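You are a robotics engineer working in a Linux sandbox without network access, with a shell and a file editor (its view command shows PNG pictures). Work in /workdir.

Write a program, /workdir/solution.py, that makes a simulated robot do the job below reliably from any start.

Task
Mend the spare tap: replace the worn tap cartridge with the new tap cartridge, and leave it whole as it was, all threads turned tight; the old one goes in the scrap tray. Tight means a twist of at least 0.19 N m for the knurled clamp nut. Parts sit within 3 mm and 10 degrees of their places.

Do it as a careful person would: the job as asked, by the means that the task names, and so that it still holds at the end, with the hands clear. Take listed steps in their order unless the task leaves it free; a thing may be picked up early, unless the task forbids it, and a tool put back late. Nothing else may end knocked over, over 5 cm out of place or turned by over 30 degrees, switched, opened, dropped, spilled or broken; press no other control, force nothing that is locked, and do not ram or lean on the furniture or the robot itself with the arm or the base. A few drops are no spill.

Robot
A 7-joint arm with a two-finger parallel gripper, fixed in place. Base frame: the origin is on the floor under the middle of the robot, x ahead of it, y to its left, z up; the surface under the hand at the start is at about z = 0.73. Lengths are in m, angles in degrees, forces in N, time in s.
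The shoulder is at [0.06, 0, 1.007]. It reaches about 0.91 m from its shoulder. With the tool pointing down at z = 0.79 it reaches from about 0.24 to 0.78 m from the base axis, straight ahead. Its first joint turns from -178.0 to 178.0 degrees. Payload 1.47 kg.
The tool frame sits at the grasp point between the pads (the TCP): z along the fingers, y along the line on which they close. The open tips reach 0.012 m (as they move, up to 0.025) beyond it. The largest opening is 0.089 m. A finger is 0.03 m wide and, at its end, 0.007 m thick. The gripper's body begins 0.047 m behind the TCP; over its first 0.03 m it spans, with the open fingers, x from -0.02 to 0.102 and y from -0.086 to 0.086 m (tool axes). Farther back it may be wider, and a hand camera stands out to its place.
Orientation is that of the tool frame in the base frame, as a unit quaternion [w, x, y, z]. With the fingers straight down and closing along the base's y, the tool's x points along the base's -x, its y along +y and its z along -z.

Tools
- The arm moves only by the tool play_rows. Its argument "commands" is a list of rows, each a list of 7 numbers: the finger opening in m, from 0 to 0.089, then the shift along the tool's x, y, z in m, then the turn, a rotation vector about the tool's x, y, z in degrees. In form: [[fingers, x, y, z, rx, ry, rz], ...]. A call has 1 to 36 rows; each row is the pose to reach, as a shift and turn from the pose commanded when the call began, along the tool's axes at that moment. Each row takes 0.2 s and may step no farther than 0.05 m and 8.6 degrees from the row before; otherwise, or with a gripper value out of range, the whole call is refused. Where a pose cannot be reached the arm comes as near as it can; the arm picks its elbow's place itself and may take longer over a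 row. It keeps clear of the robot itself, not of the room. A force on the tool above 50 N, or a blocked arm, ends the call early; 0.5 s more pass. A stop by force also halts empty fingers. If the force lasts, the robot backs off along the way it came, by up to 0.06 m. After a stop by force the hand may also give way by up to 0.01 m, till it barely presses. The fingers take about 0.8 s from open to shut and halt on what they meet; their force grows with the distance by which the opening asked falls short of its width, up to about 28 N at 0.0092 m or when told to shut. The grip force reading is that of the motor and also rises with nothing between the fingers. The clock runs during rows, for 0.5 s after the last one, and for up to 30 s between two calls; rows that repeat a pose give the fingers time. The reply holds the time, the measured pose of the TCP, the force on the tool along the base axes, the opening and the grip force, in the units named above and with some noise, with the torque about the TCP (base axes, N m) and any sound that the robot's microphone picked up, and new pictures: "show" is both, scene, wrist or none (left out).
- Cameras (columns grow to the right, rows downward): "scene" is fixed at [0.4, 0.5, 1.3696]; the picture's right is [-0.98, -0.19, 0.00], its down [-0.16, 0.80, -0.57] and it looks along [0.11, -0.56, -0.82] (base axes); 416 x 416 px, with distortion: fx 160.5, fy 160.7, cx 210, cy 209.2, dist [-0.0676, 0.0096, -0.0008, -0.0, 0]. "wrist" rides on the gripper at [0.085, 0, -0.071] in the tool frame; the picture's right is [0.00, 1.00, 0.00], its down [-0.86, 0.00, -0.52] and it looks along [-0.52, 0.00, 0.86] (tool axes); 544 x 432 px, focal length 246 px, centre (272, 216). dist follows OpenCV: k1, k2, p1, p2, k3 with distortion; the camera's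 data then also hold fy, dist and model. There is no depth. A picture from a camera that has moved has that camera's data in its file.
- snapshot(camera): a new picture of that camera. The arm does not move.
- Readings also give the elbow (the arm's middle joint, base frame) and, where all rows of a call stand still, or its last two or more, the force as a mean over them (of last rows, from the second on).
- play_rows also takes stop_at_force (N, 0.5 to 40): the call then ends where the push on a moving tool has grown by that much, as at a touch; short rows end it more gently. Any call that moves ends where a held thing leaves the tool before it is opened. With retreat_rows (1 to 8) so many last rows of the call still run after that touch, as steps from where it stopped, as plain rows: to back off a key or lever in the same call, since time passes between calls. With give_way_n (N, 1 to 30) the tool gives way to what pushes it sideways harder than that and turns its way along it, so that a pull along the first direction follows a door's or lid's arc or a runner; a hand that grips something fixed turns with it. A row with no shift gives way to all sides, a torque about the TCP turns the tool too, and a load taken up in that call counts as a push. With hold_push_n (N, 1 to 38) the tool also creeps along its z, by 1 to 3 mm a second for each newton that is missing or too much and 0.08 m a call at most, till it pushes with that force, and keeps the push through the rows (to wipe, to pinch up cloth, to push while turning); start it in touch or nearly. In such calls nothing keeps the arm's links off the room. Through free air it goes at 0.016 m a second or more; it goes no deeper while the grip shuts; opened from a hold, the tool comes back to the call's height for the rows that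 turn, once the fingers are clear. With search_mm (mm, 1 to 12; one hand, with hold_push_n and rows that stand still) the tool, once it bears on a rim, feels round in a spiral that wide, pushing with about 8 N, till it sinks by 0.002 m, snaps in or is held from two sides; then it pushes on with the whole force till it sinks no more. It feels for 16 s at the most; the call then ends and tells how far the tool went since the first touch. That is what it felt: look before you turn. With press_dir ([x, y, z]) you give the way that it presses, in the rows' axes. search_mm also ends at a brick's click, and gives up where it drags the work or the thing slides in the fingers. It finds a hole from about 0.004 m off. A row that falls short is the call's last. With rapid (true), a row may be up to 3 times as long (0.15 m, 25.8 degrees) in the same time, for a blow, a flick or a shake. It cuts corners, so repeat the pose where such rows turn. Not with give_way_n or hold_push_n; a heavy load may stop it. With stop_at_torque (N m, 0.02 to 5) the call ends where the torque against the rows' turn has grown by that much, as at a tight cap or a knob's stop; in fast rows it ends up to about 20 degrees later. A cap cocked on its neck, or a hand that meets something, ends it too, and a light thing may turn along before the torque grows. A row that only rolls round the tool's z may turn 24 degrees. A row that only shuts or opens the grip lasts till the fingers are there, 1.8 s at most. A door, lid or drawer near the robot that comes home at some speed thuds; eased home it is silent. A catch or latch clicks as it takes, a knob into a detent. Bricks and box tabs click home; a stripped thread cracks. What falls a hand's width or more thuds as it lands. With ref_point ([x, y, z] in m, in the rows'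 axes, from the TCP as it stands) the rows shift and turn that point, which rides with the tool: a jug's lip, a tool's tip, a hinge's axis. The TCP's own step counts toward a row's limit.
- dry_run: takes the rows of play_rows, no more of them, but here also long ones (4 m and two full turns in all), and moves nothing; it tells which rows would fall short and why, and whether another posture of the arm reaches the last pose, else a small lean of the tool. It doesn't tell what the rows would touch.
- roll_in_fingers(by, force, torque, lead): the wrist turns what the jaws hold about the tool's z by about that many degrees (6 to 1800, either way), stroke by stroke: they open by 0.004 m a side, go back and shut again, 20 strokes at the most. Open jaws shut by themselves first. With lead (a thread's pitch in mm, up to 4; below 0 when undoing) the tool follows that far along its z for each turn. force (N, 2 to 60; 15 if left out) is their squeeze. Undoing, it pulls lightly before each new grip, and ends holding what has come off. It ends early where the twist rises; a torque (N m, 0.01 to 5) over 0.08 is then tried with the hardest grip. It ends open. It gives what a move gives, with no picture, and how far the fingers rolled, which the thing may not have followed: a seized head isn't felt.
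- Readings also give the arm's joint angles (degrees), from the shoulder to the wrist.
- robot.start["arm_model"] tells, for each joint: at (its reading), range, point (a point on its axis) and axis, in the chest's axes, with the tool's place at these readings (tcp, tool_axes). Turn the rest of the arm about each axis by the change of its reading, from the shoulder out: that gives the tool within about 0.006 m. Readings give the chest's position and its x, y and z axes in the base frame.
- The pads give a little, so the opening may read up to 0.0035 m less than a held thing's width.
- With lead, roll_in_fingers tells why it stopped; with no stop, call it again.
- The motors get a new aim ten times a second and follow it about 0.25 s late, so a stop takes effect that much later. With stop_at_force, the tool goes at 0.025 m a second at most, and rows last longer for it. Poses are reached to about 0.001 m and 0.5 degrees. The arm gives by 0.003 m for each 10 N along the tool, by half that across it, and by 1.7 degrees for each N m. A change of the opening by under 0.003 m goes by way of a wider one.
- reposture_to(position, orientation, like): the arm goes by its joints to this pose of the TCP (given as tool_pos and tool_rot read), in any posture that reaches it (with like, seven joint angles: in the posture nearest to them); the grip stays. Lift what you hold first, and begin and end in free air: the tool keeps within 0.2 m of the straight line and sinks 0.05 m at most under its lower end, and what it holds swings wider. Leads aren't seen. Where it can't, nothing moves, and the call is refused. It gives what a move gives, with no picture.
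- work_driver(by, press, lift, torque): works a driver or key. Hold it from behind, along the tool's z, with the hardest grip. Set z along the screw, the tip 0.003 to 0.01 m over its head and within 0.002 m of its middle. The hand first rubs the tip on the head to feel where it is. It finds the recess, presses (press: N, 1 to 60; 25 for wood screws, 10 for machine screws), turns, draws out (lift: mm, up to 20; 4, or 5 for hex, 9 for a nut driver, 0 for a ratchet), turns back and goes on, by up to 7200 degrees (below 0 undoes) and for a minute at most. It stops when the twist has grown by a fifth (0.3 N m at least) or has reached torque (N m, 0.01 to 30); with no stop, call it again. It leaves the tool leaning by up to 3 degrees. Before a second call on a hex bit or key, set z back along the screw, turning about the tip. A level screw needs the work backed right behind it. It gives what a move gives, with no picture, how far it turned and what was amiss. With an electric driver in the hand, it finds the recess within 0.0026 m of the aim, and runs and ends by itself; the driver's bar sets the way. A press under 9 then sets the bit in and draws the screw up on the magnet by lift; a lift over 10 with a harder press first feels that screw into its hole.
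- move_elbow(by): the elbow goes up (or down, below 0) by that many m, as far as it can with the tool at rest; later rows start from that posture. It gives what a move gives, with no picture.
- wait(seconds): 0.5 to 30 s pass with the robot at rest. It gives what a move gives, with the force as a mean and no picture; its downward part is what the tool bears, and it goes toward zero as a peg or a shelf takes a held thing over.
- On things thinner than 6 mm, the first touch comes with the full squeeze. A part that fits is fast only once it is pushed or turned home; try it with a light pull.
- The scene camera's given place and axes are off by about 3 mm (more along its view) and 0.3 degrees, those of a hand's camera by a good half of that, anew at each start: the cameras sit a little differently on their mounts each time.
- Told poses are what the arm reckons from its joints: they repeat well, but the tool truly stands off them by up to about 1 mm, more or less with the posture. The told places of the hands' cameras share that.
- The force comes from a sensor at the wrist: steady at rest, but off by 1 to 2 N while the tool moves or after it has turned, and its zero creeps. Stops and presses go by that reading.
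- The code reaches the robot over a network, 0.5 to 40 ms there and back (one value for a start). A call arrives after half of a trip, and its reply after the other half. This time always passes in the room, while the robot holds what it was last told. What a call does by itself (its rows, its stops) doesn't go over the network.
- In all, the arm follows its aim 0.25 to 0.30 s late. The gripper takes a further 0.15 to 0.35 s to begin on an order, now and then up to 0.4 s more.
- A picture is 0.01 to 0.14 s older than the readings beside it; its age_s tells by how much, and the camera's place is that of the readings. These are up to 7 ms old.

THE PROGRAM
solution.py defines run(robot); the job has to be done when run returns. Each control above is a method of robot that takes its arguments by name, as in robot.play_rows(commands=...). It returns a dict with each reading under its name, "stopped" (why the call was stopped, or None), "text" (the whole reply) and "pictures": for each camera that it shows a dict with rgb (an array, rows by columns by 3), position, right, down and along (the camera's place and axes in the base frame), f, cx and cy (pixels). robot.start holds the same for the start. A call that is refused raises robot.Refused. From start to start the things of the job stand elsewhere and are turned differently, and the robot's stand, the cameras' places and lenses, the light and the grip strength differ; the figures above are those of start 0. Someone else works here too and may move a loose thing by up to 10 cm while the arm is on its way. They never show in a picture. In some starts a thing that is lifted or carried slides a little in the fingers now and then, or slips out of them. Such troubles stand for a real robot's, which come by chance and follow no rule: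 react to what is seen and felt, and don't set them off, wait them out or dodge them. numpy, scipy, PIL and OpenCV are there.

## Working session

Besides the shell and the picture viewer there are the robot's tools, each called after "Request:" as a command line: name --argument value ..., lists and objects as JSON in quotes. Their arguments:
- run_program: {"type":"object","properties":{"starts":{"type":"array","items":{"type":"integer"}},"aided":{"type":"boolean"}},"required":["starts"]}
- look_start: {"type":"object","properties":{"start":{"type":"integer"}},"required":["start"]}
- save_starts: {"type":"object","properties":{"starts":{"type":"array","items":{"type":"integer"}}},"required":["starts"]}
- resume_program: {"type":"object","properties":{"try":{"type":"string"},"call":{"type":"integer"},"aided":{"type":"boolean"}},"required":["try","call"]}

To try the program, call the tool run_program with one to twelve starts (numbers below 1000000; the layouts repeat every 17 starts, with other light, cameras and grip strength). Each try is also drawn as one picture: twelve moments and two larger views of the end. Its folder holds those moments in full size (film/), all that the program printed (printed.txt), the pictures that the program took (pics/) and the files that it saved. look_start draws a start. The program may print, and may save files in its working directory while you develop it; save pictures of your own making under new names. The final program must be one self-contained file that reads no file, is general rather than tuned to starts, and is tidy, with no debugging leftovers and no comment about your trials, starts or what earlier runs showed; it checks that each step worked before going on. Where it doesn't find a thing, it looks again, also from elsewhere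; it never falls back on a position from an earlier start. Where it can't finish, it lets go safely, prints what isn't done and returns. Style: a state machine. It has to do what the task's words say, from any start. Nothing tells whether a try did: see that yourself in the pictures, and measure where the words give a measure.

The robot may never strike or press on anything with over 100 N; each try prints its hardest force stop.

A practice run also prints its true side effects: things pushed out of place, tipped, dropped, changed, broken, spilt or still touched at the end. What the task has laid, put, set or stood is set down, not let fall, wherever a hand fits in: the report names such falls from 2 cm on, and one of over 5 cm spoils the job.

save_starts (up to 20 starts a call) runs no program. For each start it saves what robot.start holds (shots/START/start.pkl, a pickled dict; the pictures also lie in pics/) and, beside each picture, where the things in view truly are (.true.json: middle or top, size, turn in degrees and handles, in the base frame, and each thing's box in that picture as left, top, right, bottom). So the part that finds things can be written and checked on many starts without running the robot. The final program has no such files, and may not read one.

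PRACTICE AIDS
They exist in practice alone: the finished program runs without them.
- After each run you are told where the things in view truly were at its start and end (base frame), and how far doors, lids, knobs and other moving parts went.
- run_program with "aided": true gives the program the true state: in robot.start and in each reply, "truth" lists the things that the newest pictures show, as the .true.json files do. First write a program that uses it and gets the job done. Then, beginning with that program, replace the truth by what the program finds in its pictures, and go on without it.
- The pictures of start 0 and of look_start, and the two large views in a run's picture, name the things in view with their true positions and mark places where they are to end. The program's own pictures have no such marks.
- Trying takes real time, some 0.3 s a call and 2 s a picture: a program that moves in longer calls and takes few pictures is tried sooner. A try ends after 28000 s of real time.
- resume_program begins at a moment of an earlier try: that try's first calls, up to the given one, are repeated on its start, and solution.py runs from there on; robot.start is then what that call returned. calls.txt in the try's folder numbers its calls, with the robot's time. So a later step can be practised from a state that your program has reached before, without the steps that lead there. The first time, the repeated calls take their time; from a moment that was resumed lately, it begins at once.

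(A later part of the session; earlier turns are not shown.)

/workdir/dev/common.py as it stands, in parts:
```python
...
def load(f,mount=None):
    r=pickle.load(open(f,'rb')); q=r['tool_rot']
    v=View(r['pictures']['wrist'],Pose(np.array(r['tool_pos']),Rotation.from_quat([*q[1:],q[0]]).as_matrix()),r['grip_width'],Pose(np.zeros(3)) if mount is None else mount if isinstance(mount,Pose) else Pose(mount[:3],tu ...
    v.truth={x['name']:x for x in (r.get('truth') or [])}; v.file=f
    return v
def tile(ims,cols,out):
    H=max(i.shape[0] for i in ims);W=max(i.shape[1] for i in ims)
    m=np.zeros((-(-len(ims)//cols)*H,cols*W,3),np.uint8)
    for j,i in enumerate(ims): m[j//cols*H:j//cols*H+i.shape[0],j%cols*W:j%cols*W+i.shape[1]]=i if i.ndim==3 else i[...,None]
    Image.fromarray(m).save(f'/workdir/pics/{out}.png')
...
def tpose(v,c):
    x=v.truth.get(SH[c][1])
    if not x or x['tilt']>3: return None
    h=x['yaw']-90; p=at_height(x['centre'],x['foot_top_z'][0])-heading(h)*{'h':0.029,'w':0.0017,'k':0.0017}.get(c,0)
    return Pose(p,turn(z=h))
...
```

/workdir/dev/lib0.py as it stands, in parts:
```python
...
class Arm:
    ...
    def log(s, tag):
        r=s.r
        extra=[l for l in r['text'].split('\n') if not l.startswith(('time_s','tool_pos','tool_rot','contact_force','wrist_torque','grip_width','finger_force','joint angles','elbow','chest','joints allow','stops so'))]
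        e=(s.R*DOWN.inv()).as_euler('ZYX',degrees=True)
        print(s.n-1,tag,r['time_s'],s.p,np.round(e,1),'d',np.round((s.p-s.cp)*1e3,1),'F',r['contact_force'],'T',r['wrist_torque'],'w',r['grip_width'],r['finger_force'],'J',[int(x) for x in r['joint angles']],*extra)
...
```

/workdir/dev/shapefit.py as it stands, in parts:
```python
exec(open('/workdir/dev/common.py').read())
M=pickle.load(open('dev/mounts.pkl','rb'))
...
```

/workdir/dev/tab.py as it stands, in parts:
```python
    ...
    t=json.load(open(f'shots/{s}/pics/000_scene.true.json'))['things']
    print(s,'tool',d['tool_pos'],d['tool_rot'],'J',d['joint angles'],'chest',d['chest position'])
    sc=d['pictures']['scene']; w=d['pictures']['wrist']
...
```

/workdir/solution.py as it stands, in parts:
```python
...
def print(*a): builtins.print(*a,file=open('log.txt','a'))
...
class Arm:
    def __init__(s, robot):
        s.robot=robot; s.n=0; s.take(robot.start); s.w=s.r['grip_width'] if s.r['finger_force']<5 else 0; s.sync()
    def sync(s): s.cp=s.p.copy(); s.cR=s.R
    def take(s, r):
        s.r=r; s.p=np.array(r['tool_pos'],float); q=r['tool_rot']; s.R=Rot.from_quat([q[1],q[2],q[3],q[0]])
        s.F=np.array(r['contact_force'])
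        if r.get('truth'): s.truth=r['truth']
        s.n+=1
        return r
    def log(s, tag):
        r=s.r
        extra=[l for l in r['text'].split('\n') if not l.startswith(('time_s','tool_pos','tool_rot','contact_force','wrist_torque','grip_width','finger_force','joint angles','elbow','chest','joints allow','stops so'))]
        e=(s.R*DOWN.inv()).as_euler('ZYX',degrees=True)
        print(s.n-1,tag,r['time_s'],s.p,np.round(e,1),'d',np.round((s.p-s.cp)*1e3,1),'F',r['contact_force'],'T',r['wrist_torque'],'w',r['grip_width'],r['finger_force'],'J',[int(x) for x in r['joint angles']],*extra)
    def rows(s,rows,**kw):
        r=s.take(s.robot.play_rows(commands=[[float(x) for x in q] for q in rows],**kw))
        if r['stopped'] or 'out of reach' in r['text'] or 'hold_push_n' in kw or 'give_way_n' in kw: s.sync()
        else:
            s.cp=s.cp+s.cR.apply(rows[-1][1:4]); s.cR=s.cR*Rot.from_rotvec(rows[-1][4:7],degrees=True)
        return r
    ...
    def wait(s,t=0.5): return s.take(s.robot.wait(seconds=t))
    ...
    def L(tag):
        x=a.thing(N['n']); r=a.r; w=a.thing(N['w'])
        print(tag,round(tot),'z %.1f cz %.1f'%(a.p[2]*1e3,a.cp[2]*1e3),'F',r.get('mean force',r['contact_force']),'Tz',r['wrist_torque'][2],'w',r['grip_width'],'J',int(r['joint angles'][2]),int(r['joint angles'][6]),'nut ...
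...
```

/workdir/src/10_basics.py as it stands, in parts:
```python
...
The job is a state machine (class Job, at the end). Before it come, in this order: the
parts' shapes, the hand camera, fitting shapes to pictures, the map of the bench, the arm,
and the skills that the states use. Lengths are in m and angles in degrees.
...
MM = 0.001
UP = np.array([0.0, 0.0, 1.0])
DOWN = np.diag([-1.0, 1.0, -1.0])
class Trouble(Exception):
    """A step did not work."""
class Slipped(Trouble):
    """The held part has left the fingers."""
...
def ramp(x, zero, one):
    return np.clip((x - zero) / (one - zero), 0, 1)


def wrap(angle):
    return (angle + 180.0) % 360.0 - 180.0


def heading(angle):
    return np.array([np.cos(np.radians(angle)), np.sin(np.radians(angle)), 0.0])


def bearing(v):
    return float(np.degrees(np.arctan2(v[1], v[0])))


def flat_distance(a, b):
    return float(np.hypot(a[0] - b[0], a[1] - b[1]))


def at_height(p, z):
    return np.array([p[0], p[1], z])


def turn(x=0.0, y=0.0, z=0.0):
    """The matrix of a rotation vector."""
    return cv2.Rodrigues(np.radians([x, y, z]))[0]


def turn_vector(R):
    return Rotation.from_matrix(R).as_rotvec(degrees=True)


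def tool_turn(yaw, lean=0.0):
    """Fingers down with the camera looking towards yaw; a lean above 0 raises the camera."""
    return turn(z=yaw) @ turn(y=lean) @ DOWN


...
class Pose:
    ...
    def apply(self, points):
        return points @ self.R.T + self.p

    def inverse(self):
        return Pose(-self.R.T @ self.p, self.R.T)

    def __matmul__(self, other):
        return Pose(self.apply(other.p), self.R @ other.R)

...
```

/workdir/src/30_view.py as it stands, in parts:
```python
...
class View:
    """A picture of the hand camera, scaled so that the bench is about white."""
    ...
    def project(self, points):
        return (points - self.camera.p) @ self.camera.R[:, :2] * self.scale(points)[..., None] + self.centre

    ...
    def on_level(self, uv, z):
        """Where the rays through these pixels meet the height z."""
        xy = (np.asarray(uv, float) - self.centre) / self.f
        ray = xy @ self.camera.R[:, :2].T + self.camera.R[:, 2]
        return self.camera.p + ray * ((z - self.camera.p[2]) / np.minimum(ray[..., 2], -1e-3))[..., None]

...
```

```bash
cd /workdir && dev/lg runs/011_start6/log.txt | cut -c1-330 | sed -n '8,60p'; dev/lg runs/012_start6/log.txt | cut -c1-260 | tail -22
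```

```text
    inhand c low [-0.7  0.5 12.6] tilt 0 yaw -90 w 0.0487 27.1
    inhand n grip [-0.   0.1 13.6] tilt 0 yaw 53 w 0.0418 27.9
60 roll 153.4 [0.5848 0.3999 0.8506] [-143.    -0.1   -0.1] d [-0.2 -0.1  2.6] F [-0.3, 0.6, 0.1] T [-0.01, -0.01, -0.12] w 0.0623 0.1 J [34, 44, 3, 71, -3, 63, 1] mean force: [-0.15, 0.59, -0.05] fingers rolled: -720.0 strokes: 6
61 roll 221.0 [0.5845 0.3995 0.8553] [-142.8    0.    -0.1] d [-0.3 -0.4  4.7] F [-0.3, 0.8, 0.2] T [-0.02, -0.01, -0.12] w 0.0611 0.0 J [32, 44, 6, 71, -5, 64, 2] mean force: [-0.24, 0.64, 0.22] fingers rolled: -720.0 strokes: 6
62 roll 245.1 [0.5847 0.3998 0.8606] [27.1 -0.1  0.1] d [0.2 0.3 5.3] F [0.3, 0.1, -0.9] T [-0.03, 0.05, 0.01] w 0.0409 27.7 J [14, 49, 36, 70, -29, 68, -155] fingers rolled: -350.0 strokes: 3 stopped: it has come off its thread and is still held
    inhand n off [-0.3  0.  15.6] tilt 0 yaw -135 w 0.0409 27.7
    inhand n up [-0.1  0.4 15.3] tilt 0 yaw -135 w 0.0409 27.5
    inhand n over [-0.2  0.6 14.5] tilt 0 yaw -135 w 0.0409 28.0
    inhand n low [ 0.1  0.5 15.4] tilt 0 yaw -135 w 0.0409 27.4
    inhand w grip [ 1.9 -0.2 38.9] tilt 0 yaw -90 w 0.0081 28.2
    inhand w up [ 1.3  0.1 39.1] tilt 0 yaw -90 w 0.0081 27.9
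    inhand w over [ 1.2  0.7 38.8] tilt 0 yaw -90 w 0.0081 27.8
    inhand w low [ 1.9  0.3 39.4] tilt 0 yaw -90 w 0.0081 27.7
    inhand k grip [-0.5 -1.1 39.3] tilt 0 yaw 0 w 0.0081 28.3
    inhand k up [ 0.2 -1.  39. ] tilt 0 yaw 0 w 0.0081 27.6
    inhand k over [ 0.2 -1.2 38.5] tilt 0 yaw 0 w 0.0081 27.5
99 ins 300.3 [0.5846 0.4    0.881 ] [-89.8  -0.2  -0. ] d [0. 0. 0.] F [0.1, 0.1, 0.5] T [0.0, -0.01, 0.01] w 0.0081 27.7 J [41, 43, -6, 69, 4, 68, -55] stopped in row 25: TOUCH
    inhand k in [ 0.1 -1.6 39. ] tilt 0 yaw 0 w 0.0081 27.7
        {'tap cartridge', 'centre': [0.583, 0.4, 0.842], 'yaw': -90.0, 'tilt': 0, 'foot_top_z': [0.808, 0.876]}
100 ins 302.4 [0.5846 0.3999 0.881 ] [-89.8  -0.2  -0. ] d [0. 0. 0.] F [0.2, 0.3, 0.7] T [-0.01, 0.0, 0.0] w 0.0081 28.3 J [41, 43, -6, 69, 4, 68, -55] stopped in row 7: TOUCH
        {'tap cartridge', 'centre': [0.583, 0.4, 0.842], 'yaw': -90.0, 'tilt': 0, 'foot_top_z': [0.808, 0.876]}
    found n [ 0. -0.] -135.0 0
    inhand n grip [-1.2  0.1 12.9] tilt 0 yaw -135 w 0.0409 28.4
    inhand n up [-0.8 -0.  12.8] tilt 0 yaw -135 w 0.0409 27.9
    inhand n over [-0.6 -0.8 13.7] tilt 0 yaw -134 w 0.0409 27.5
113 ins 332.1 [0.5853 0.4002 0.8537] [-142.8   -0.1   -0.1] d [0. 0. 0.] F [2.3, 1.2, -0.4] T [-0.01, -0.02, -0.01] w 0.0409 27.2 J [45, 45, -12, 71, 9, 64, -4] stopped in row 36: TOUCH
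    inhand n in [-0.3  0.  13.7] tilt 0 yaw -134 w 0.0409 27.2
        {'knurled clamp nut', 'centre': [0.585, 0.4, 0.84], 'yaw': 83.0, 'tilt': 0, 'foot_top_z': [0.827, 0.854]}
114 ins 334.1 [0.5853 0.4002 0.8537] [-142.8   -0.1   -0.1] d [0. 0. 0.] F [0.3, 0.0, 0.2] T [-0.01, -0.06, -0.01] w 0.0409 28.0 J [45, 45, -12, 71, 9, 64, -4] stopped in row 6: TOUCH
        {'knurled clamp nut', 'centre': [0.585, 0.4, 0.84], 'yaw': 83.0, 'tilt': 0, 'foot_top_z': [0.827, 0.854]}
115 roll 377.9 [0.5847 0.3997 0.8506] [37.1 -0.3  0. ] d [-0.6 -0.5 -3.1] F [0.1, 0.0, -0.4] T [-0.05, -0.01, 0.07] w 0.0611 0.1 J [54, 47, -26, 72, 21, 65, 169] mean force: [-0.08, -0.14, -0.13] fingers rolled: 720.0 strokes: 5
        {'knurled clamp nut', 'centre': [0.585, 0.4, 0.837], 'yaw': 82.0, 'tilt': 0, 'foot_top_z': [0.824, 0.851]}
116 roll 450.0 [0.5845 0.3993 0.8487] [-137.2    0.9   -0.1] d [-0.2 -0.4 -1.9] F [-0.1, 0.2, -0.3] T [-0.04, -0.02, 0.0] w 0.0617 0.1 J [29, 44, 11, 73, -8, 62, -1] mean force: [-0.17, 0.13, -0.11] fingers rolled: 710.0 strokes: 7 stopped: the twist at the wrist rose to the torque asked for
        {'knurled clamp nut', 'centre': [0.585, 0.4, 0.834], 'yaw': 86.0, 'tilt': 0, 'foot_top_z': [0.821, 0.848]}
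    found c [0. 0.] -90.0 0
    inhand c grip [-0.  -0.1 12.1] tilt 0 yaw -90 w 0.0487 28.0
    inhand c up [ 0.2  0.3 12. ] tilt 0 yaw -90 w 0.0487 27.9
    inhand c over [-0.3 -0.1 12.7] tilt 0 yaw -90 w 0.0487 27.8
131 ins 482.4 [0.585  0.3997 0.8482] [-0.1  0.1  0.3] d [0. 0. 0.] F [-1.8, -1.7, -0.6] T [0.09, 0.0, 0.01] w 0.0487 27.6 J [32, 44, 7, 72, -5, 63, -139] heard: snap stopped in row 5: TOUCH
    inhand c in [-0.   0.2 12.2] tilt 0 yaw -90 w 0.0487 27.6
        {'tap cover', 'centre': [0.585, 0.4, 0.836], 'yaw': -90.0, 'tilt': 0, 'foot_top_z': [0.818, 0.854]}
132 ins 484.4 [0.585  0.3997 0.8482] [-0.1  0.   0.3] d [0.  0.  6.2] F [-3.8, -3.1, 7.3] T [-0.03, 0.12, 0.0] w 0.0487 27.9 J [32, 44, 7, 72, -5, 63, -139]
        {'tap cover', 'centre': [0.585, 0.4, 0.836], 'yaw': -90.0, 'tilt': 0, 'foot_top_z': [0.818, 0.854]}
    found h [1. 1.] -90.0 0
    inhand h grip [28.7  0.8 11.8] tilt 0 yaw -90 w 0.04 27.3
    inhand h up [28.7  0.6 11.7] tilt 0 yaw -90 w 0.04 27.8
    inhand h over [29.2 -0.1 11. ] tilt 0 yaw -90 w 0.04 27.5
145 ins 506.3 [0.5848 0.4008 0.9008] [ 0.2 -0.3 -0.3] d [0. 0. 0.] F [0.2, 0.0, 0.4] T [0.01, 0.0, 0.0] w 0.04 27.0 J [31, 42, 8, 67, -6, 70, -139] stopped in row 15: TOUCH
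    inhand h in [28.9  0.4 11.6] tilt 0 yaw -90 w 0.04 27.0
        {'tap handle', 'centre': [0.556, 0.401, 0.889], 'yaw': -90.0, 'tilt': 0, 'foot_top_z': [0.876, 0.902]}
146 search 512.9 [0.5849 0.4    0.8847] [ 0.2 -0.3 -0.3] d [0. 0. 0.] F [0.3, 0.5, 0.8] T [-0.02, 0.01, 0.02] w 0.04 27.4 J [31, 42, 9, 69, -7, 68, -139] mean force: [0.08, 0.26, 3.4] the tool went since the first touch: [-0.0002, -0.0013, -0.0161] heard: snap stopped in row 5: it sank and bears again, or is held from two sides
147 ins 514.7 [0.5849 0.4    0.8847] [ 0.2 -0.3 -0.3] d [0.  0.  5.7] F [-3.5, -2.3, 8.7] T [-0.11, 0.09, 0.02] w 0.04 27.2 J [31, 42, 9, 69, -7, 68, -139]
        {'tap handle', 'centre': [0.556, 0.4, 0.873], 'yaw': -90.0, 'tilt': 0, 'foot_top_z': [0.86, 0.886]}
part -1684 z 853.9 cz 855.0 F [0.14, -0.34, -0.7] Tz 0.05 w 0.0418 J 21 -120 nut 0.827 142.0 cart -90.0  
   pull -1684 z 854.6 cz 856.2 F [0.12, -0.37, -0.7] Tz 0.05 w 0.0418 J 21 -120 nut 0.828 142.0 cart -90.0  
open -1684 z 853.8 cz 855.0 F [0.1, -0.1, 0.1] Tz -0.03 w 0.0524 J -21 102 nut 0.827 142.0 cart -90.0  
shut -1684 z 853.9 cz 855.0 F [-0.08, 0.04, 0.21] Tz -0.03 w 0.0418 J -21 102 nut 0.827 142.0 cart -90.0  
part -1744 z 853.9 cz 855.3 F [-0.09, -0.1, -0.03] Tz -0.02 w 0.0418 J -12 46 nut 0.827 -158.0 cart -90.0  
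   pull -1744 z 854.7 cz 856.5 F [-0.02, -0.08, -0.75] Tz -0.02 w 0.0418 J -12 46 nut 0.828 -158.0 cart -90.0  
part -1804 z 854.0 cz 855.5 F [0.02, -0.18, -0.07] Tz 0.01 w 0.0418 J 0 -8 nut 0.827 -98.0 cart -90.0  
   pull -1804 z 855.4 cz 856.7 F [-0.03, -0.06, -0.56] Tz 0.01 w 0.0418 J 0 -8 nut 0.828 -98.0 cart -90.0  
part -1864 z 854.2 cz 855.8 F [-0.08, -0.96, 0.14] Tz 0.04 w 0.0418 J 10 -64 nut 0.827 -38.0 cart -90.0  
   pull -1864 z 855.4 cz 857.0 F [0.02, -0.63, -0.42] Tz 0.03 w 0.0418 J 10 -64 nut 0.828 -38.0 cart -90.0  
part -1924 z 854.3 cz 856.0 F [0.16, -0.56, -0.1] Tz 0.06 w 0.0418 J 21 -119 nut 0.827 22.0 cart -90.0  
   pull -1924 z 856.0 cz 857.2 F [-0.01, -0.36, -0.75] Tz 0.05 w 0.0418 J 21 -119 nut 0.829 22.0 cart -90.0  
   lift -1924 z 855.7 cz 857.0 F [0.08, -0.34, -0.77] Tz 0.06 w 0.0418 J 21 -119 nut 0.828 22.0 cart -90.0  
   lift -1924 z 856.4 cz 858.0 F [0.07, -0.34, -0.83] Tz 0.06 w 0.0418 J 21 -119 nut 0.829 22.0 cart -90.0  
   lift -1924 z 857.6 cz 859.0 F [0.08, -0.24, -0.78] Tz 0.06 w 0.0418 J 21 -119 nut 0.83 22.0 cart -90.0  
   lift -1924 z 858.3 cz 860.0 F [0.17, -0.28, -0.83] Tz 0.06 w 0.0418 J 21 -119 nut 0.831 22.0 cart -90.0  
   lift -1924 z 859.1 cz 861.0 F [0.06, -0.36, -0.82] Tz 0.05 w 0.0418 J 21 -119 nut 0.832 22.0 cart -90.0  
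   lift -1924 z 860.4 cz 862.0 F [0.03, -0.26, -0.75] Tz 0.06 w 0.0418 J 22 -119 nut 0.833 22.0 cart -90.0  
   lift -1924 z 861.3 cz 863.0 F [0.01, -0.29, -0.7] Tz 0.06 w 0.0418 J 22 -119 nut 0.834 22.0 cart -90.0  
   lift -1924 z 862.1 cz 864.0 F [0.1, -0.26, -0.75] Tz 0.06 w 0.0418 J 22 -119 nut 0.835 22.0 cart -90.0  
   lift -1924 z 863.2 cz 865.0 F [0.11, -0.29, -0.8] Tz 0.06 w 0.0418 J 22 -119 nut 0.836 22.0 cart -90.0  
   lift -1924 z 864.3 cz 866.0 F [0.12, -0.25, -0.89] Tz 0.06 w 0.0418 J 22 -119 nut 0.837 22.0 cart -90.0  
```

```bash
cd /workdir && python - <<'EOF'
s=open('/workdir/src/10_basics.py').read()
s=s.replace('''def tool_turn(yaw, lean=0.0):
    """Fingers down with the camera looking towards yaw; a lean above 0 raises the camera."""
    return turn(z=yaw) @ turn(y=lean) @ DOWN
''','''def tool_turn(yaw, lean=0.0, cant=0.0):
    """Fingers down with the camera looking towards yaw; a lean above 0 raises the camera."""
    return turn(z=yaw) @ turn(y=lean) @ turn(x=cant) @ DOWN


def tool_angles(R):
    return Rotation.from_matrix(R @ DOWN).as_euler("ZYX", degrees=True)
''').replace('''    def __matmul__''','''    def shifted(self, by):
        return Pose(self.p + by, self.R)

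    def __matmul__''')
open('/workdir/src/10_basics.py','w').write(s)
EOF
cat > src/60_arm.py <<'EOF'


# ---------------------------------------------------------------- the arm

class Linkage:
    """The arm's joints, used to tell which poses it can take with its elbow up."""

    def __init__(self, start):
        model = start["arm_model"]
        chest = Pose(np.array(start["chest position"], float), np.array(start["chest axes"], float).T)
        self.at, self.range = np.array(model["at"], float), np.array(model["range"], float)
        self.points, self.axes = chest.apply(np.array(model["point"])), np.array(model["axis"]) @ chest.R.T
        self.tool = chest @ Pose(np.array(model["tcp"]), np.array(model["tool_axes"]).T)
        self.shoulder = self.points[0]

    def azimuth(self, point):
        return bearing(point - self.shoulder)

    def forward(self, joints):
        link, points, axes = Pose(np.zeros(3)), [], []
        for point, axis, change in zip(self.points, self.axes, joints - self.at):
            points.append(link.apply(point))
            axes.append(link.R @ axis)
            R = turn(*axis * change)
            link = link @ Pose(point - R @ point, R)
        return link @ self.tool, np.array(points), np.array(axes)

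    def solve(self, pose):
        """Joint angles for a pose, with the third joint at zero; None if it is out of easy reach."""
        azimuth = self.azimuth(pose.p)
        joints = np.array([azimuth, 10, 0, 70, 0, 60, wrap(azimuth - tool_angles(pose.R)[0] - 180)], float)
        for _ in range(40):
            tool, points, axes = self.forward(joints)
            error = np.r_[pose.p - tool.p, 0.3 * cv2.Rodrigues(pose.R @ tool.R.T)[0][:, 0]]
            if np.linalg.norm(error) < 0.002:
                joints[6] = wrap(joints[6])
                within = np.all((joints > self.range[:, 0] + 12) & (joints < self.range[:, 1] - 12))
                return joints if within and joints[3] < 138 and abs(joints[4]) < 75 and joints[5] > 8 else None
            J = np.hstack([np.cross(axes, tool.p - points), 0.3 * axes]).T * [1, 1, 0, 1, 1, 1, 1]
            change = np.degrees(J.T @ np.linalg.solve(J @ J.T + 5e-4 * np.eye(6), error))
            joints += change * min(1.0, 20 / abs(change).max())
        return None

    def strain(self, pose):
        """0 for an easy pose, about 1 near the end of the wrist's roll, infinite out of reach."""
        joints = self.solve(pose)
        if joints is None:
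            return np.inf
        return float(ramp(abs(joints[6]), 125, 165) + ramp(abs(joints[4]), 30, 75) + ramp(joints[5], 25, 8))


class Arm:
    """Moves in the base frame. aim is the commanded pose and pose the measured one."""

    def __init__(self, robot):
        self.robot, self.linkage = robot, Linkage(robot.start)
        self.mount = Pose(np.zeros(3))  # correction of the hand camera's told place
        self.held_width = None
        self.read(robot.start)
        self.aim, self.opening = self.pose, min(self.width, WIDE)

    def read(self, reply):
        w, x, y, z = reply["tool_rot"]
        self.pose = Pose(np.array(reply["tool_pos"], float), Rotation.from_quat([x, y, z, w]).as_matrix())
        self.width, self.joints = float(reply["grip_width"]), np.array(reply["joint angles"], float)
        self.force = np.array(reply.get("mean force") or reply["contact_force"], float)
        self.twist = float(reply["wrist_torque"][2])
        self.stopped, self.heard = reply["stopped"] or "", str(reply.get("heard", ""))

    def play(self, rows, **options):
        """Plays rows of shift and turn; returns whether a stop that was asked for ended them."""
        reply = self.robot.play_rows(commands=[[self.opening, *map(float, row)] for row in rows], **options)
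        self.read(reply)
        short = "out of reach" in reply["text"]
        if self.stopped or short or "hold_push_n" in options:
            self.aim = self.pose
        else:
            self.aim = self.aim @ Pose(np.array(rows[-1][:3], float), turn(*rows[-1][3:]))
        if self.held_width and ("left the tool" in self.stopped or self.width < 0.4 * self.held_width):
            raise Slipped("it slipped out of the fingers")
        if short or (self.stopped and not options):
            raise Trouble("the arm did not get there: " + (self.stopped or "out of reach"))
        return bool(self.stopped)

    def follow(self, poses, step=0.03, turn_step=7.5, **options):
        """Goes through poses by steps no longer than these."""
        path = [self.aim]
        for pose in poses:
            last = path[-1]
            shift, spin = pose.p - last.p, turn_vector(pose.R @ last.R.T)
            count = int(max(np.linalg.norm(shift) / step, np.linalg.norm(spin) / turn_step)) + 1
            path += [Pose(last.p + shift * k, turn(*spin * k) @ last.R) for k in np.arange(1, count + 1) / count]
        path = path[1:]
        while path:
            rows = []
            while path and len(rows) < 36 and (not rows or np.linalg.norm(rows[-1][3:]) < 165):
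                change = self.aim.inverse() @ path.pop(0)
                rows.append(np.r_[change.p, turn_vector(change.R)])
            if self.play(rows, **options):
                return True
        return False

    def shift(self, by, step=0.015, **options):
        return self.follow([self.aim.shifted(by)], step, **options)

    def feel(self, by, force=3.0, step=0.002):
        """Shifts slowly; returns whether it touched something."""
        return self.shift(by, step, stop_at_force=force)

    def centre_on(self, point):
        """Takes out what the joints' friction leaves of a sideways error."""
        for _ in range(4):
            error = at_height(point - self.pose.p, 0)
            if np.linalg.norm(error) < 0.25 * MM:
                break
            self.shift(0.8 * error, 0.003)

    def roll(self, by, rate, rise=0.0, **options):
        """Turns about the fingers' axis, clockwise from above, by rate degrees a row."""
        count = int(np.ceil(abs(by) / rate))
        return self.play([[0, 0, -rise * k, 0, 0, by * k] for k in np.arange(1, count + 1) / count], **options)

    def grip(self, opening):
        self.opening = float(min(opening, WIDE))
        if opening > 0:
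            self.held_width = None
        self.play([np.zeros(6)])

    def rest(self, seconds=0.5):
        self.read(self.robot.wait(seconds=seconds))

    def raise_elbow(self):
        if abs(self.joints[2]) > 25:
            try:
                self.read(self.robot.move_elbow(by=0.2))
            except self.robot.Refused:
                pass

    def reposture(self, pose):
        """Goes by the joints to a pose in free air, elbow up."""
        x, y, z, w = Rotation.from_matrix(pose.R).as_quat().tolist()
        like = self.linkage.solve(pose).tolist()
        self.read(self.robot.reposture_to(position=pose.p.tolist(), orientation=[w, x, y, z], like=like))
        self.aim = self.pose

    def way_to(self, goal):
        """Poses from the aim to a goal, turning the way that keeps the wrist off its stops."""
        joints, shoulder = self.linkage.solve(goal), self.linkage.shoulder
        if joints is None:
            raise Trouble("the place is out of reach")
        first = tool_angles(self.aim.R)
        change = wrap(tool_angles(goal.R) - first)
        natural = self.linkage.azimuth(goal.p) - self.linkage.azimuth(self.aim.p) + self.joints[6] - joints[6]
        change[0] += 360 * round((natural - change[0]) / 360)
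        way = []
        for k in np.linspace(0, 1, int(max(flat_distance(goal.p, self.aim.p) / 0.02, abs(change).max() / 14)) + 2):
            p = self.aim.p + k * (goal.p - self.aim.p)
            nearest = min(0.3, flat_distance(self.aim.p, shoulder), flat_distance(goal.p, shoulder))
            p += heading(self.linkage.azimuth(p)) * max(0.0, nearest - flat_distance(p, shoulder))
            way.append(Pose(p, tool_turn(*first + k * change)))
        return way

    def look(self):
        picture = self.robot.snapshot(camera="wrist")["pictures"]["wrist"]
        return View(picture, self.pose, self.width, self.mount)
EOF
sed -i 's/^DOWN = np.diag.*/&\nWIDE = 0.088/' src/10_basics.py
cat > dev/hooks.py <<'EOF'


# ================= development hooks
import pickle as _pk, time as _tm, sys as _sys
np.set_printoptions(precision=4, suppress=True, linewidth=220)
def LOG(*a):
    with open('log.txt','a') as f: print(*a,file=f)
class Spy:
    def __init__(s,robot):
        s._r=robot; s.start=robot.start; s.Refused=robot.Refused; s.last=robot.start; s.n=0; s.truth={}; s.arm=None
    def __getattr__(s,name):
        f=getattr(s._r,name)
        def call(**kw):
            who=[]; fr=_sys._getframe(1)
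            while fr and fr.f_code.co_name!='run':
                if isinstance(fr.f_locals.get('self'),Arm): s.arm=fr.f_locals['self']
                if fr.f_code.co_name not in('play','follow','shift'): who.append(fr.f_code.co_name)
                fr=fr.f_back
            r=f(**kw); s.n+=1
            if name=='snapshot':
                rr={**s.last,'truth':None,**r,'mount':np.r_[s.arm.mount.p,turn_vector(s.arm.mount.R)]}; rr.pop('arm_model',None)
                _pk.dump(rr,open(f'v{s.n:03d}.pkl','wb')); s.truth={x['name']:x for x in r.get('truth') or []}
                LOG(s.n,'/'.join(who[::-1]),'PIC')
            elif 'tool_pos' in r:
                s.last=r; q=r['tool_rot']; e=tool_angles(Rotation.from_quat([*q[1:],q[0]]).as_matrix())
                extra=[l.replace("the force on the tool changed by as much as was asked","TOUCH").split('; the commanded')[0] for l in r['text'].split('\n') if not l.startswith(('time_s','tool_pos','tool_rot','contact_force','wrist_torque','grip_width','finger_force','joint angles','elbow','chest','joints allow','stops so','mean force'))]
                LOG(s.n,'/'.join(who[::-1]),'t%.0f'%r['time_s'],'%.1f %.1f %.1f'%tuple(np.array(r['tool_pos'])*1e3),'a %.0f %.0f %.0f'%tuple(e),'F %.1f %.1f %.1f'%tuple(r['contact_force']),'T',r['wrist_torque'][2],'w%.1f'%(r['grip_width']*1e3),'J',*[int(x) for x in r['joint angles'][2:]],*extra)
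            return r
        return call
EOF
cat src/*.py dev/hooks.py > solution.py && cat >> solution.py <<'EOF'
def run(robot):
    a=Arm(Spy(robot)); L=a.linkage
    P=[Pose(at_height(L.shoulder+0.4*heading(z),1.13),tool_turn(z-40)) for z in range(-30,115,12)]
    P=[Pose(at_height(L.shoulder+0.4*heading(z),1.13),tool_turn(z-25)) for z in range(-24,115,12)]
    LOG(a.pose, a.joints)
    if a.pose.p[2]<1.1: a.shift(UP*(1.12-a.pose.p[2]),0.03)
    a.reposture(P[0])
    for p in P: a.follow([p]); a.look()
    g=Pose(np.array([0.45,0.2,1.05]),tool_turn(-190)); a.follow(a.way_to(g)); LOG(L.solve(g))
    a.read(a.robot.move_elbow(by=0.2)); a.shift(UP*0.001)
    g=Pose(np.array([0.45,0.2,1.05]),tool_turn(60)); a.follow(a.way_to(g)); LOG(L.solve(g))
    a.read(a.robot.move_elbow(by=0.2)); a.shift(UP*0.001)
    for yaw,lean in ((207,-32),(207,58),(160,58),(120,58),(120,-32),(-10,0)):
        g=Pose(np.array([0.5,0.22,1.0]),tool_turn(yaw,lean)); LOG(yaw,lean,L.solve(g))
        if L.solve(g) is not None: a.follow(a.way_to(g)); a.centre_on(g.p)
    a.read(a.robot.move_elbow(by=0.2)); a.shift(UP*0.001)
EOF
```

```text
(no output)
```

Request:
run_program --starts '[2,3,5,9,12,14]' --aided true

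```text
start 2: the program ran to its end; ended at 73 s after 53 calls; force stops 0; side effects: none; picture: runs/013_start2/film.png
truly, at the start (base frame, m): tap cartridge middle [0.462, -0.048, 0.764], turned 115.0 degrees; tap cover middle [0.661, 0.046, 0.836], turned -135.0 degrees; tap handle middle [0.641, 0.067, 0.873], turned -135.0 degrees; scrap top [0.477, -0.22, 0.734], turned -142.0 degrees
truly, at the end (base frame, m): tap cartridge middle [0.462, -0.048, 0.764], turned 115.0 degrees; tap cover middle [0.661, 0.046, 0.836], turned -135.0 degrees; tap handle middle [0.641, 0.067, 0.873], turned -135.0 degrees; scrap top [0.477, -0.22, 0.734], turned -142.0 degrees; tap leaflet middle [0.78, -0.073, 0.863], turned -137.0 degrees

start 3: the program ran to its end; ended at 72 s after 54 calls; force stops 0; side effects: none; picture: runs/013_start3/film.png
truly, at the start (base frame, m): tap cartridge middle [0.472, 0.154, 0.764], turned 46.0 degrees; tap cover middle [0.535, 0.35, 0.836], turned -90.0 degrees; tap handle middle [0.506, 0.35, 0.873], turned -90.0 degrees; scrap top [0.649, 0.017, 0.734], turned -79.0 degrees
truly, at the end (base frame, m): tap cartridge middle [0.472, 0.154, 0.764], turned 46.0 degrees; tap cover middle [0.535, 0.35, 0.836], turned -90.0 degrees; tap handle middle [0.506, 0.35, 0.873], turned -90.0 degrees; scrap top [0.649, 0.017, 0.734], turned -79.0 degrees; tap leaflet middle [0.69, 0.322, 0.863], turned -93.0 degrees; pump barrel middle [0.475, -0.035, 0.792], turned 0.0 degrees; scrap tray middle [0.649, 0.017, 0.742], turned -79.0 degrees; valve ball middle [0.475, -0.086, 0.761], turned 0.0 degrees; drying block middle [0.475, -0.101, 0.752], turned 90.0 degrees; pump head middle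 [0.57, -0.126, 0.741], turned 0.0 degrees; pump spring middle [0.475, -0.126, 0.749], turned 0.0 degrees

start 5: the program ran to its end; ended at 75 s after 55 calls; force stops 0; side effects: none; picture: runs/013_start5/film.png
truly, at the start (base frame, m): tap cartridge middle [0.118, 0.411, 0.764], turned 94.0 degrees; tap cover middle [0.06, 0.555, 0.836], turned -45.0 degrees; tap handle middle [0.04, 0.535, 0.873], turned -45.0 degrees; scrap top [0.33, 0.398, 0.734], turned -56.0 degrees; pump barrel middle [0.29, 0.24, 0.792], turned 45.0 degrees; scrap tray middle [0.33, 0.398, 0.742], turned -56.0 degrees; pump head middle [0.422, 0.243, 0.741], turned 45.0 degrees; valve ball middle [0.326, 0.204, 0.761], turned 45.0 degrees; drying block middle [0.337, 0.194, 0.752], turned 135.0 degrees; pump spring middle [0.354, 0.176, 0.749], turned 45.0 degrees; dispenser leaflet middle [0.636, 0.254, 0.863], turned -45.0 degrees
truly, at the end (base frame, m): tap cartridge middle [0.118, 0.411, 0.764], turned 94.0 degrees; tap cover middle [0.06, 0.555, 0.836], turned -45.0 degrees; tap handle middle [0.04, 0.535, 0.873], turned -45.0 degrees; scrap top [0.33, 0.398, 0.734], turned -56.0 degrees; dispenser leaflet middle [0.636, 0.254, 0.863], turned -45.0 degrees; dispenser jar middle [0.474, 0.092, 0.782], turned -45.0 degrees; pump head middle [0.422, 0.243, 0.741], turned 45.0 degrees; pump piston middle [0.385, 0.145, 0.759], turned 45.0 degrees; pump barrel middle [0.29, 0.24, 0.792], turned 45.0 degrees; pump spring middle [0.354, 0.176, 0.749], turned 45.0 degrees; drying block middle [0.337, 0.194, 0.752], turned 135.0 degrees; jar gasket middle [0.523, 0.007, 0.734], turned 45.0 degrees; scrap tray middle [0.33, 0.398, 0.742], turned -56.0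 degrees; pump plate middle [0.583, -0.053, 0.74], turned 45.0 degrees

start 9: the program ran to its end; ended at 71 s after 51 calls; force stops 0; side effects: none; picture: runs/013_start9/film.png
truly, at the start (base frame, m): tap cartridge middle [0.382, 0.346, 0.764], turned -109.0 degrees; tap cover middle [0.435, 0.45, 0.836], turned -90.0 degrees; tap handle middle [0.406, 0.45, 0.873], turned -90.0 degrees; scrap top [0.648, 0.132, 0.734], turned -107.0 degrees; tap leaflet middle [0.606, 0.429, 0.863], turned -82.0 degrees
truly, at the end (base frame, m): tap cartridge middle [0.382, 0.346, 0.764], turned -109.0 degrees; tap cover middle [0.435, 0.45, 0.836], turned -90.0 degrees; tap handle middle [0.406, 0.45, 0.873], turned -90.0 degrees; scrap top [0.648, 0.132, 0.734], turned -107.0 degrees; pump barrel middle [0.375, 0.065, 0.792], turned 0.0 degrees; tap leaflet middle [0.606, 0.429, 0.863], turned -82.0 degrees; scrap tray middle [0.648, 0.132, 0.742], turned -107.0 degrees; valve ball middle [0.375, 0.014, 0.761], turned 0.0 degrees; drying block middle [0.375, -0.001, 0.752], turned 90.0 degrees; pump head middle [0.47, -0.026, 0.741], turned 0.0 degrees; pump spring middle [0.375, -0.026, 0.749], turned 0.0 degrees; pump piston middle [0.375, -0.07, 0.759], turned 0.0 degrees; dispenser leaflet middle [0.629, -0.17, 0.863], turned -90.0 degrees

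start 12: the program ran to its end; ended at 74 s after 55 calls; force stops 0; side effects: none; picture: runs/013_start12/film.png
truly, at the start (base frame, m): tap cartridge middle [0.436, 0.273, 0.764], turned -156.0 degrees; tap cover middle [0.535, 0.35, 0.836], turned -90.0 degrees; tap handle middle [0.506, 0.35, 0.873], turned -90.0 degrees; scrap top [0.64, 0.035, 0.734], turned -91.0 degrees
truly, at the end (base frame, m): tap cartridge middle [0.436, 0.273, 0.764], turned -156.0 degrees; tap cover middle [0.535, 0.35, 0.836], turned -90.0 degrees; tap handle middle [0.506, 0.35, 0.873], turned -90.0 degrees; scrap top [0.64, 0.035, 0.734], turned -91.0 degrees; pump barrel middle [0.475, -0.035, 0.792], turned 0.0 degrees; tap leaflet middle [0.725, 0.409, 0.863], turned -94.0 degrees; scrap tray middle [0.64, 0.035, 0.742], turned -91.0 degrees; valve ball middle [0.475, -0.086, 0.761], turned 0.0 degrees; drying block middle [0.475, -0.101, 0.752], turned 90.0 degrees; pump head middle [0.57, -0.126, 0.741], turned 0.0 degrees; pump spring middle [0.475, -0.126, 0.749], turned 0.0 degrees

start 14: the program ran to its end; ended at 73 s after 52 calls; force stops 0; side effects: none; picture: runs/013_start14/film.png
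truly, at the start (base frame, m): tap cartridge middle [0.444, 0.227, 0.764], turned -126.0 degrees; tap cover middle [0.485, 0.35, 0.836], turned -90.0 degrees; tap handle middle [0.456, 0.35, 0.873], turned -90.0 degrees; scrap top [0.603, 0.053, 0.734], turned -100.0 degrees; pump barrel middle [0.425, -0.035, 0.792], turned 0.0 degrees; tap leaflet middle [0.665, 0.365, 0.863], turned -95.0 degrees
truly, at the end (base frame, m): tap cartridge middle [0.444, 0.227, 0.764], turned -126.0 degrees; tap cover middle [0.485, 0.35, 0.836], turned -90.0 degrees; tap handle middle [0.456, 0.35, 0.873], turned -90.0 degrees; scrap top [0.603, 0.053, 0.734], turned -100.0 degrees; tap leaflet middle [0.665, 0.365, 0.863], turned -95.0 degrees; pump barrel middle [0.425, -0.035, 0.792], turned 0.0 degrees; scrap tray middle [0.603, 0.053, 0.742], turned -100.0 degrees; drying block middle [0.425, -0.101, 0.752], turned 90.0 degrees; pump head middle [0.52, -0.126, 0.741], turned 0.0 degrees
```

```bash
cd /workdir && grep -v PIC runs/013_start5/log.txt | sed -n '1,5p;16,70p' | cut -c1-200; python - <<'EOF'
import pickle
for i in range(17):
    s=pickle.load(open(f'shots/{i}/start.pkl','rb')); print(i,s['tool_pos'],s['tool_rot'],s['pictures']['scene']['position'])
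EOF
```

```text
Pose(p=array([0.363 , 0.3918, 1.1312]), R=array([[-1.   ,  0.002,  0.   ],
       [ 0.002,  1.   ,  0.   ],
       [ 0.   ,  0.   , -1.   ]])) [  52.1    5.     0.2   83.9    0.    91.  -127.7]
1 reposture t2 424.6 -163.3 1130.7 a -49 -0 -0 F 1.2 0.7 -1.1 T -0.03 w88.8 J 0 104 0 89 -154
2  t3 426.3 -161.8 1129.5 a -49 0 0 F 1.2 0.2 -1.0 T -0.03 w88.8 J 0 104 0 89 -154
24  t19 -63.1 380.7 1130.2 a 83 -0 -0 F -2.6 -0.9 1.6 T 0.04 w88.8 J -23 104 -6 89 -149
26  t27 248.2 271.8 1082.1 a -83 0 -0 F 1.9 0.6 -1.8 T -0.05 w88.8 J -23 124 -12 85 -29
27  t32 451.0 200.9 1050.0 a 170 -0 -0 F 3.3 0.6 -2.6 T -0.07 w88.8 J -30 111 -4 76 41
[ 27.1418  -8.2086   0.     112.178    0.0016  76.0363  37.1294]
28  t32 450.8 200.7 1049.7 a 170 -0 -0 F 3.1 0.8 -2.8 T -0.07 w88.8 J -30 111 -4 76 41 out of reach, approached as far as the arm can: row 1
29  t33 450.7 200.7 1050.7 a 170 -0 -0 F 3.1 0.8 -2.9 T -0.08 w88.8 J -30 111 -4 76 41
30  t37 450.5 200.4 1050.2 a 60 -0 -0 F 1.5 0.2 -1.8 T -0.03 w88.8 J -22 112 -3 75 150
[ 27.1392  -8.2375   0.     112.2057   0.0017  76.0376 147.1268]
31  t38 450.4 200.8 1050.3 a 60 -0 -0 F 1.3 0.5 -1.6 T -0.04 w88.8 J -22 112 -3 75 150 out of reach, approached as far as the arm can: row 1
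32  t39 450.5 201.0 1051.3 a 60 -0 -0 F 1.3 0.3 -1.7 T -0.04 w88.8 J -22 111 -3 76 150
207 -32 [ 26.6677  34.0457   0.      64.039   -0.1968 113.8812  -0.3694]
33  t44 500.5 221.0 1000.3 a -153 -32 0 F 3.8 -0.4 -1.2 T -0.25 w88.8 J -25 63 10 115 -8
34 centre_on t45 499.6 220.1 1000.0 a -153 -32 0 F 4.0 -0.7 -1.5 T -0.29 w88.8 J -25 63 10 114 -8
35 centre_on t46 500.5 220.3 1000.4 a -153 -32 0 F 4.1 -0.6 -1.6 T -0.28 w88.8 J -25 63 10 115 -8
36 centre_on t47 499.5 220.0 999.9 a -153 -32 0 F 3.8 -0.3 -1.5 T -0.25 w88.8 J -25 63 10 114 -8
37 centre_on t47 500.4 220.1 1000.3 a -153 -32 0 F 4.0 -0.4 -1.6 T -0.27 w88.8 J -25 63 10 115 -8
207 58 None
160 58 None
120 58 [ 49.9454  14.3182   0.     106.5472 -52.9008  88.6365 126.1855]
38  t52 499.6 220.7 1000.9 a 119 58 -1 F 2.9 2.2 -4.7 T -0.53 w88.8 J -19 107 -49 85 124
39 centre_on t53 500.6 220.9 1000.5 a 120 58 -0 F 2.4 2.5 -5.3 T -0.48 w88.8 J -19 106 -49 85 124
40 centre_on t54 499.6 219.5 1000.4 a 120 58 -0 F 2.5 2.3 -5.2 T -0.48 w88.8 J -19 107 -49 85 124
41 centre_on t55 499.7 219.6 1000.5 a 120 58 -0 F 2.6 2.2 -5.0 T -0.49 w88.8 J -19 107 -49 85 124
42 centre_on t56 500.8 221.0 1000.8 a 120 58 -0 F 2.3 2.4 -5.1 T -0.45 w88.8 J -19 106 -49 85 124
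120 -32 [ 12.7168   8.9127   0.     103.8997  30.9872  79.4107  63.5445]
43  t59 500.8 222.2 1000.4 a 120 -32 0 F 2.5 -0.3 -0.7 T 0.09 w88.8 J -27 103 35 81 60
44 centre_on t60 499.8 219.2 999.6 a 120 -32 0 F 2.6 -0.2 -0.4 T 0.11 w88.8 J -27 103 34 81 60
45 centre_on t61 499.5 220.3 999.7 a 120 -32 0 F 2.8 -0.1 -0.6 T 0.12 w88.8 J -27 103 34 81 60
46 centre_on t62 499.8 220.3 999.8 a 120 -32 0 F 2.9 -0.3 -0.3 T 0.13 w88.8 J -27 103 34 81 60
47 centre_on t62 500.3 220.5 999.7 a 120 -32 0 F 3.0 -0.1 -0.6 T 0.13 w88.8 J -27 103 34 81 60
-10 0 [  26.5683    2.901     0.      108.2783    0.0014   68.7993 -143.444 ]
48  t68 499.6 221.1 1000.2 a -71 -8 -0 F 2.2 -0.1 -1.6 T -0.1 w88.8 J -9 106 -7 71 -76
49  t70 500.4 221.4 999.3 a -10 -0 0 F 0.2 0.0 -0.5 T 0.0 w88.8 J -8 107 0 68 -143
50 centre_on t71 499.5 220.2 1000.5 a -10 -0 0 F 0.6 0.1 -0.6 T -0.01 w88.8 J -8 108 0 68 -143
51 centre_on t72 499.4 220.2 1000.2 a -10 -0 0 F 0.4 0.1 -0.4 T 0.0 w88.8 J -8 108 0 68 -143
52 centre_on t73 500.8 219.3 1000.1 a -10 -0 0 F 0.2 0.2 -0.2 T -0.01 w88.8 J -8 107 0 68 -143
53 centre_on t74 500.4 220.5 1000.1 a -10 -0 0 F 0.2 0.0 -0.4 T -0.01 w88.8 J -8 107 0 68 -143
54  t74 500.5 220.4 1000.1 a -10 -0 0 F 0.3 0.3 -0.4 T -0.01 w88.8 J -8 107 0 68 -143 out of reach, approached as far as the arm can: row 1
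55  t75 499.5 220.3 1001.5 a -10 -0 0 F 0.4 0.3 -0.3 T -0.01 w88.8 J -8 108 0 69 -143
0 [0.3909, 0.0212, 1.1188] [0.0, 0.001, 1.0, 0.001] [0.4    0.5    1.3696]
1 [0.3917, 0.0757, 1.1025] [0.0, 0.0, 1.0, 0.0] [ 0.4    -0.5     1.3696]
2 [0.4406, 0.2131, 1.0765] [0.0, 0.0, 1.0, 0.0] [0.05   0.5    1.3696]
3 [0.1972, 0.3697, 1.1052] [0.0, 0.0, 1.0, 0.0] [ 0.4    -0.5     1.5296]
4 [0.3568, 0.041, 1.1507] [0.001, 0.0, 1.0, 0.0] [ 0.05   -0.65    1.3697]
5 [0.363, 0.3918, 1.1312] [0.0, 0.001, 1.0, 0.0] [0.05   0.5    1.3696]
6 [0.4661, 0.26, 1.126] [-0.001, 0.0, 1.0, 0.0] [ 0.05   -0.5     1.3697]
7 [0.4045, -0.0718, 1.1488] [0.0, 0.0, 1.0, 0.0] [ 0.4    -0.5     1.3696]
8 [0.4232, 0.0332, 1.0548] [0.001, 0.001, 1.0, 0.001] [ 0.22   -0.5     1.3696]
9 [0.2539, 0.4696, 1.0836] [0.0, 0.0, 1.0, 0.0] [ 0.22   -0.5     1.5296]
10 [0.3908, -0.0283, 1.0905] [0.0, 0.0, 1.0, 0.0] [ 0.05   -0.65    1.5296]
11 [0.3145, 0.3393, 1.1555] [0.0, 0.0, 1.0, 0.0] [ 0.05   -0.5     1.5296]
12 [0.1707, 0.4814, 1.1007] [0.0, 0.0, 1.0, 0.0] [ 0.4    -0.5     1.3697]
13 [0.2927, 0.3669, 1.1528] [0.0, 0.0, 1.0, 0.0] [ 0.4    -0.5     1.3697]
14 [0.4083, 0.1945, 1.1321] [0.001, 0.0, 1.0, 0.0] [ 0.05   -0.5     1.5296]
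15 [0.0565, 0.4308, 1.1345] [0.001, -0.001, 1.0, 0.0] [ 0.4    -0.5     1.5297]
16 [0.0888, 0.4418, 1.0602] [0.0, 0.0, 1.0, 0.0] [0.05   0.5    1.5296]
```

```bash
cd /workdir && python - <<'EOF'
s=open('src/60_arm.py').read()
a=s.index("    def raise_elbow"); b=s.index("    def reposture")
s=s[:a]+s[b:]
s=s.replace("< 0.25 * MM","< 0.4 * MM").replace("0.8 * error","0.5 * error").replace("like=like))\n        self.aim = self.pose","like=like))\n        self.aim = pose")
open('src/60_arm.py','w').write(s)
EOF
cat > src/50_map.py <<'EOF'


# ---------------------------------------------------------------- the bench and what stands on it

def texture(view):
    """A picture's fine detail, scaled to about the same strength everywhere, and that strength."""
    light = np.log(view.rgb.mean(axis=2) + 0.2)
    detail = (light - cv2.GaussianBlur(light, (0, 0), 2.5)) * view.clear
    return detail / np.sqrt(cv2.blur(detail ** 2, (9, 9)).clip(0) + 0.008 ** 2), abs(detail)


def stereo_points(view, neighbours, low, high):
    """Where the detail of a view lies, found by matching it with other views level by level."""
    detail, strength = texture(view)
    rows, columns = np.nonzero(strength[::2, ::2] > 0.015)
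    pixels = 2 * np.stack([columns, rows], axis=1)
    corners = view.centre + np.array([[-90, -90], [90, -90], [90, 90], [-90, 90]])
    levels = view.camera.p[2] - 1 / np.linspace(*1 / (view.camera.p[2] - np.array([low, high])), 110)
    match = np.zeros((len(levels), len(pixels)), np.float32)
    for other in neighbours:
        theirs = texture(other)[0]
        for i, z in enumerate(levels):
            warp = cv2.getPerspectiveTransform(np.float32(other.project(view.on_level(corners, z))), np.float32(corners))
            product = detail * cv2.warpPerspective(theirs, warp, detail.shape[::-1])
            match[i] += cv2.blur(product, (11, 11))[2 * rows, 2 * columns] / len(neighbours)
    best = match.argmax(axis=0)
    rival = np.where(abs(np.arange(len(levels))[:, None] - best) > 4, match, 0).max(axis=0)
    sure = (match.max(axis=0) > np.maximum(0.6, rival + 0.15)) & (best > 0) & (best < len(levels) - 1)
    return view.on_level(pixels[sure], levels[best[sure]])


def standing_points(views, bench_z):
    """Points of what stands on the bench, from a row of views; each is borne out by a second view."""
    clouds = [stereo_points(view, (before, after), bench_z - 0.04, bench_z + 0.29)
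              for before, view, after in zip(views, views[1:], views[2:])]
    kept = []
    for i, cloud in enumerate(clouds):
        others = cKDTree(np.concatenate(clouds[:i] + clouds[i + 1:]))
        kept.append(cloud[others.query(cloud, 4, distance_upper_bound=0.01)[0][:, -1] < 0.01])
    return np.concatenate(kept)
EOF
cat > dev/t1.py <<'EOF'
exec(open('/workdir/dev/common.py').read())
ims=[]
for d in sorted(glob.glob('runs/013_*')):
    vs=[load(f) for f in sorted(glob.glob(d+'/v*.pkl'))]; t=time.time()
    P=standing_points(vs,0.73); print(d,len(P),time.time()-t); np.save(d+'/cloud.npy',P)
    tr={}
    for v in vs: tr.update(v.truth)
    v.truth=tr; T=tpose(v,'c'); Q=T.inverse().apply(P); Q[:,2]=P[:,2]-.73; Q=Q[np.argsort(Q[:,2])]
    im=np.zeros((500,800,3),np.uint8); col=cv2.applyColorMap(np.clip((Q[:,2]+.02)*800,0,255).astype(np.uint8)[None],cv2.COLORMAP_TURBO)[0,:,::-1]
    for q,c in zip(Q,col): cv2.circle(im,(int(250+q[1]*600),int(280+q[0]*600)),1,c.tolist(),-1)
    cv2.putText(im,d,(3,12),0,0.5,(255,255,255)); ims.append(im)
tile(ims,2,'a')
EOF
python dev/t1.py
```

```text
runs/013_start12 15782 9.157464504241943
runs/013_start14 21430 9.95212173461914
runs/013_start2 12897 10.335022926330566
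runs/013_start3 19820 11.119866371154785
runs/013_start5 29972 11.055735349655151
runs/013_start9 26791 13.89494514465332
```

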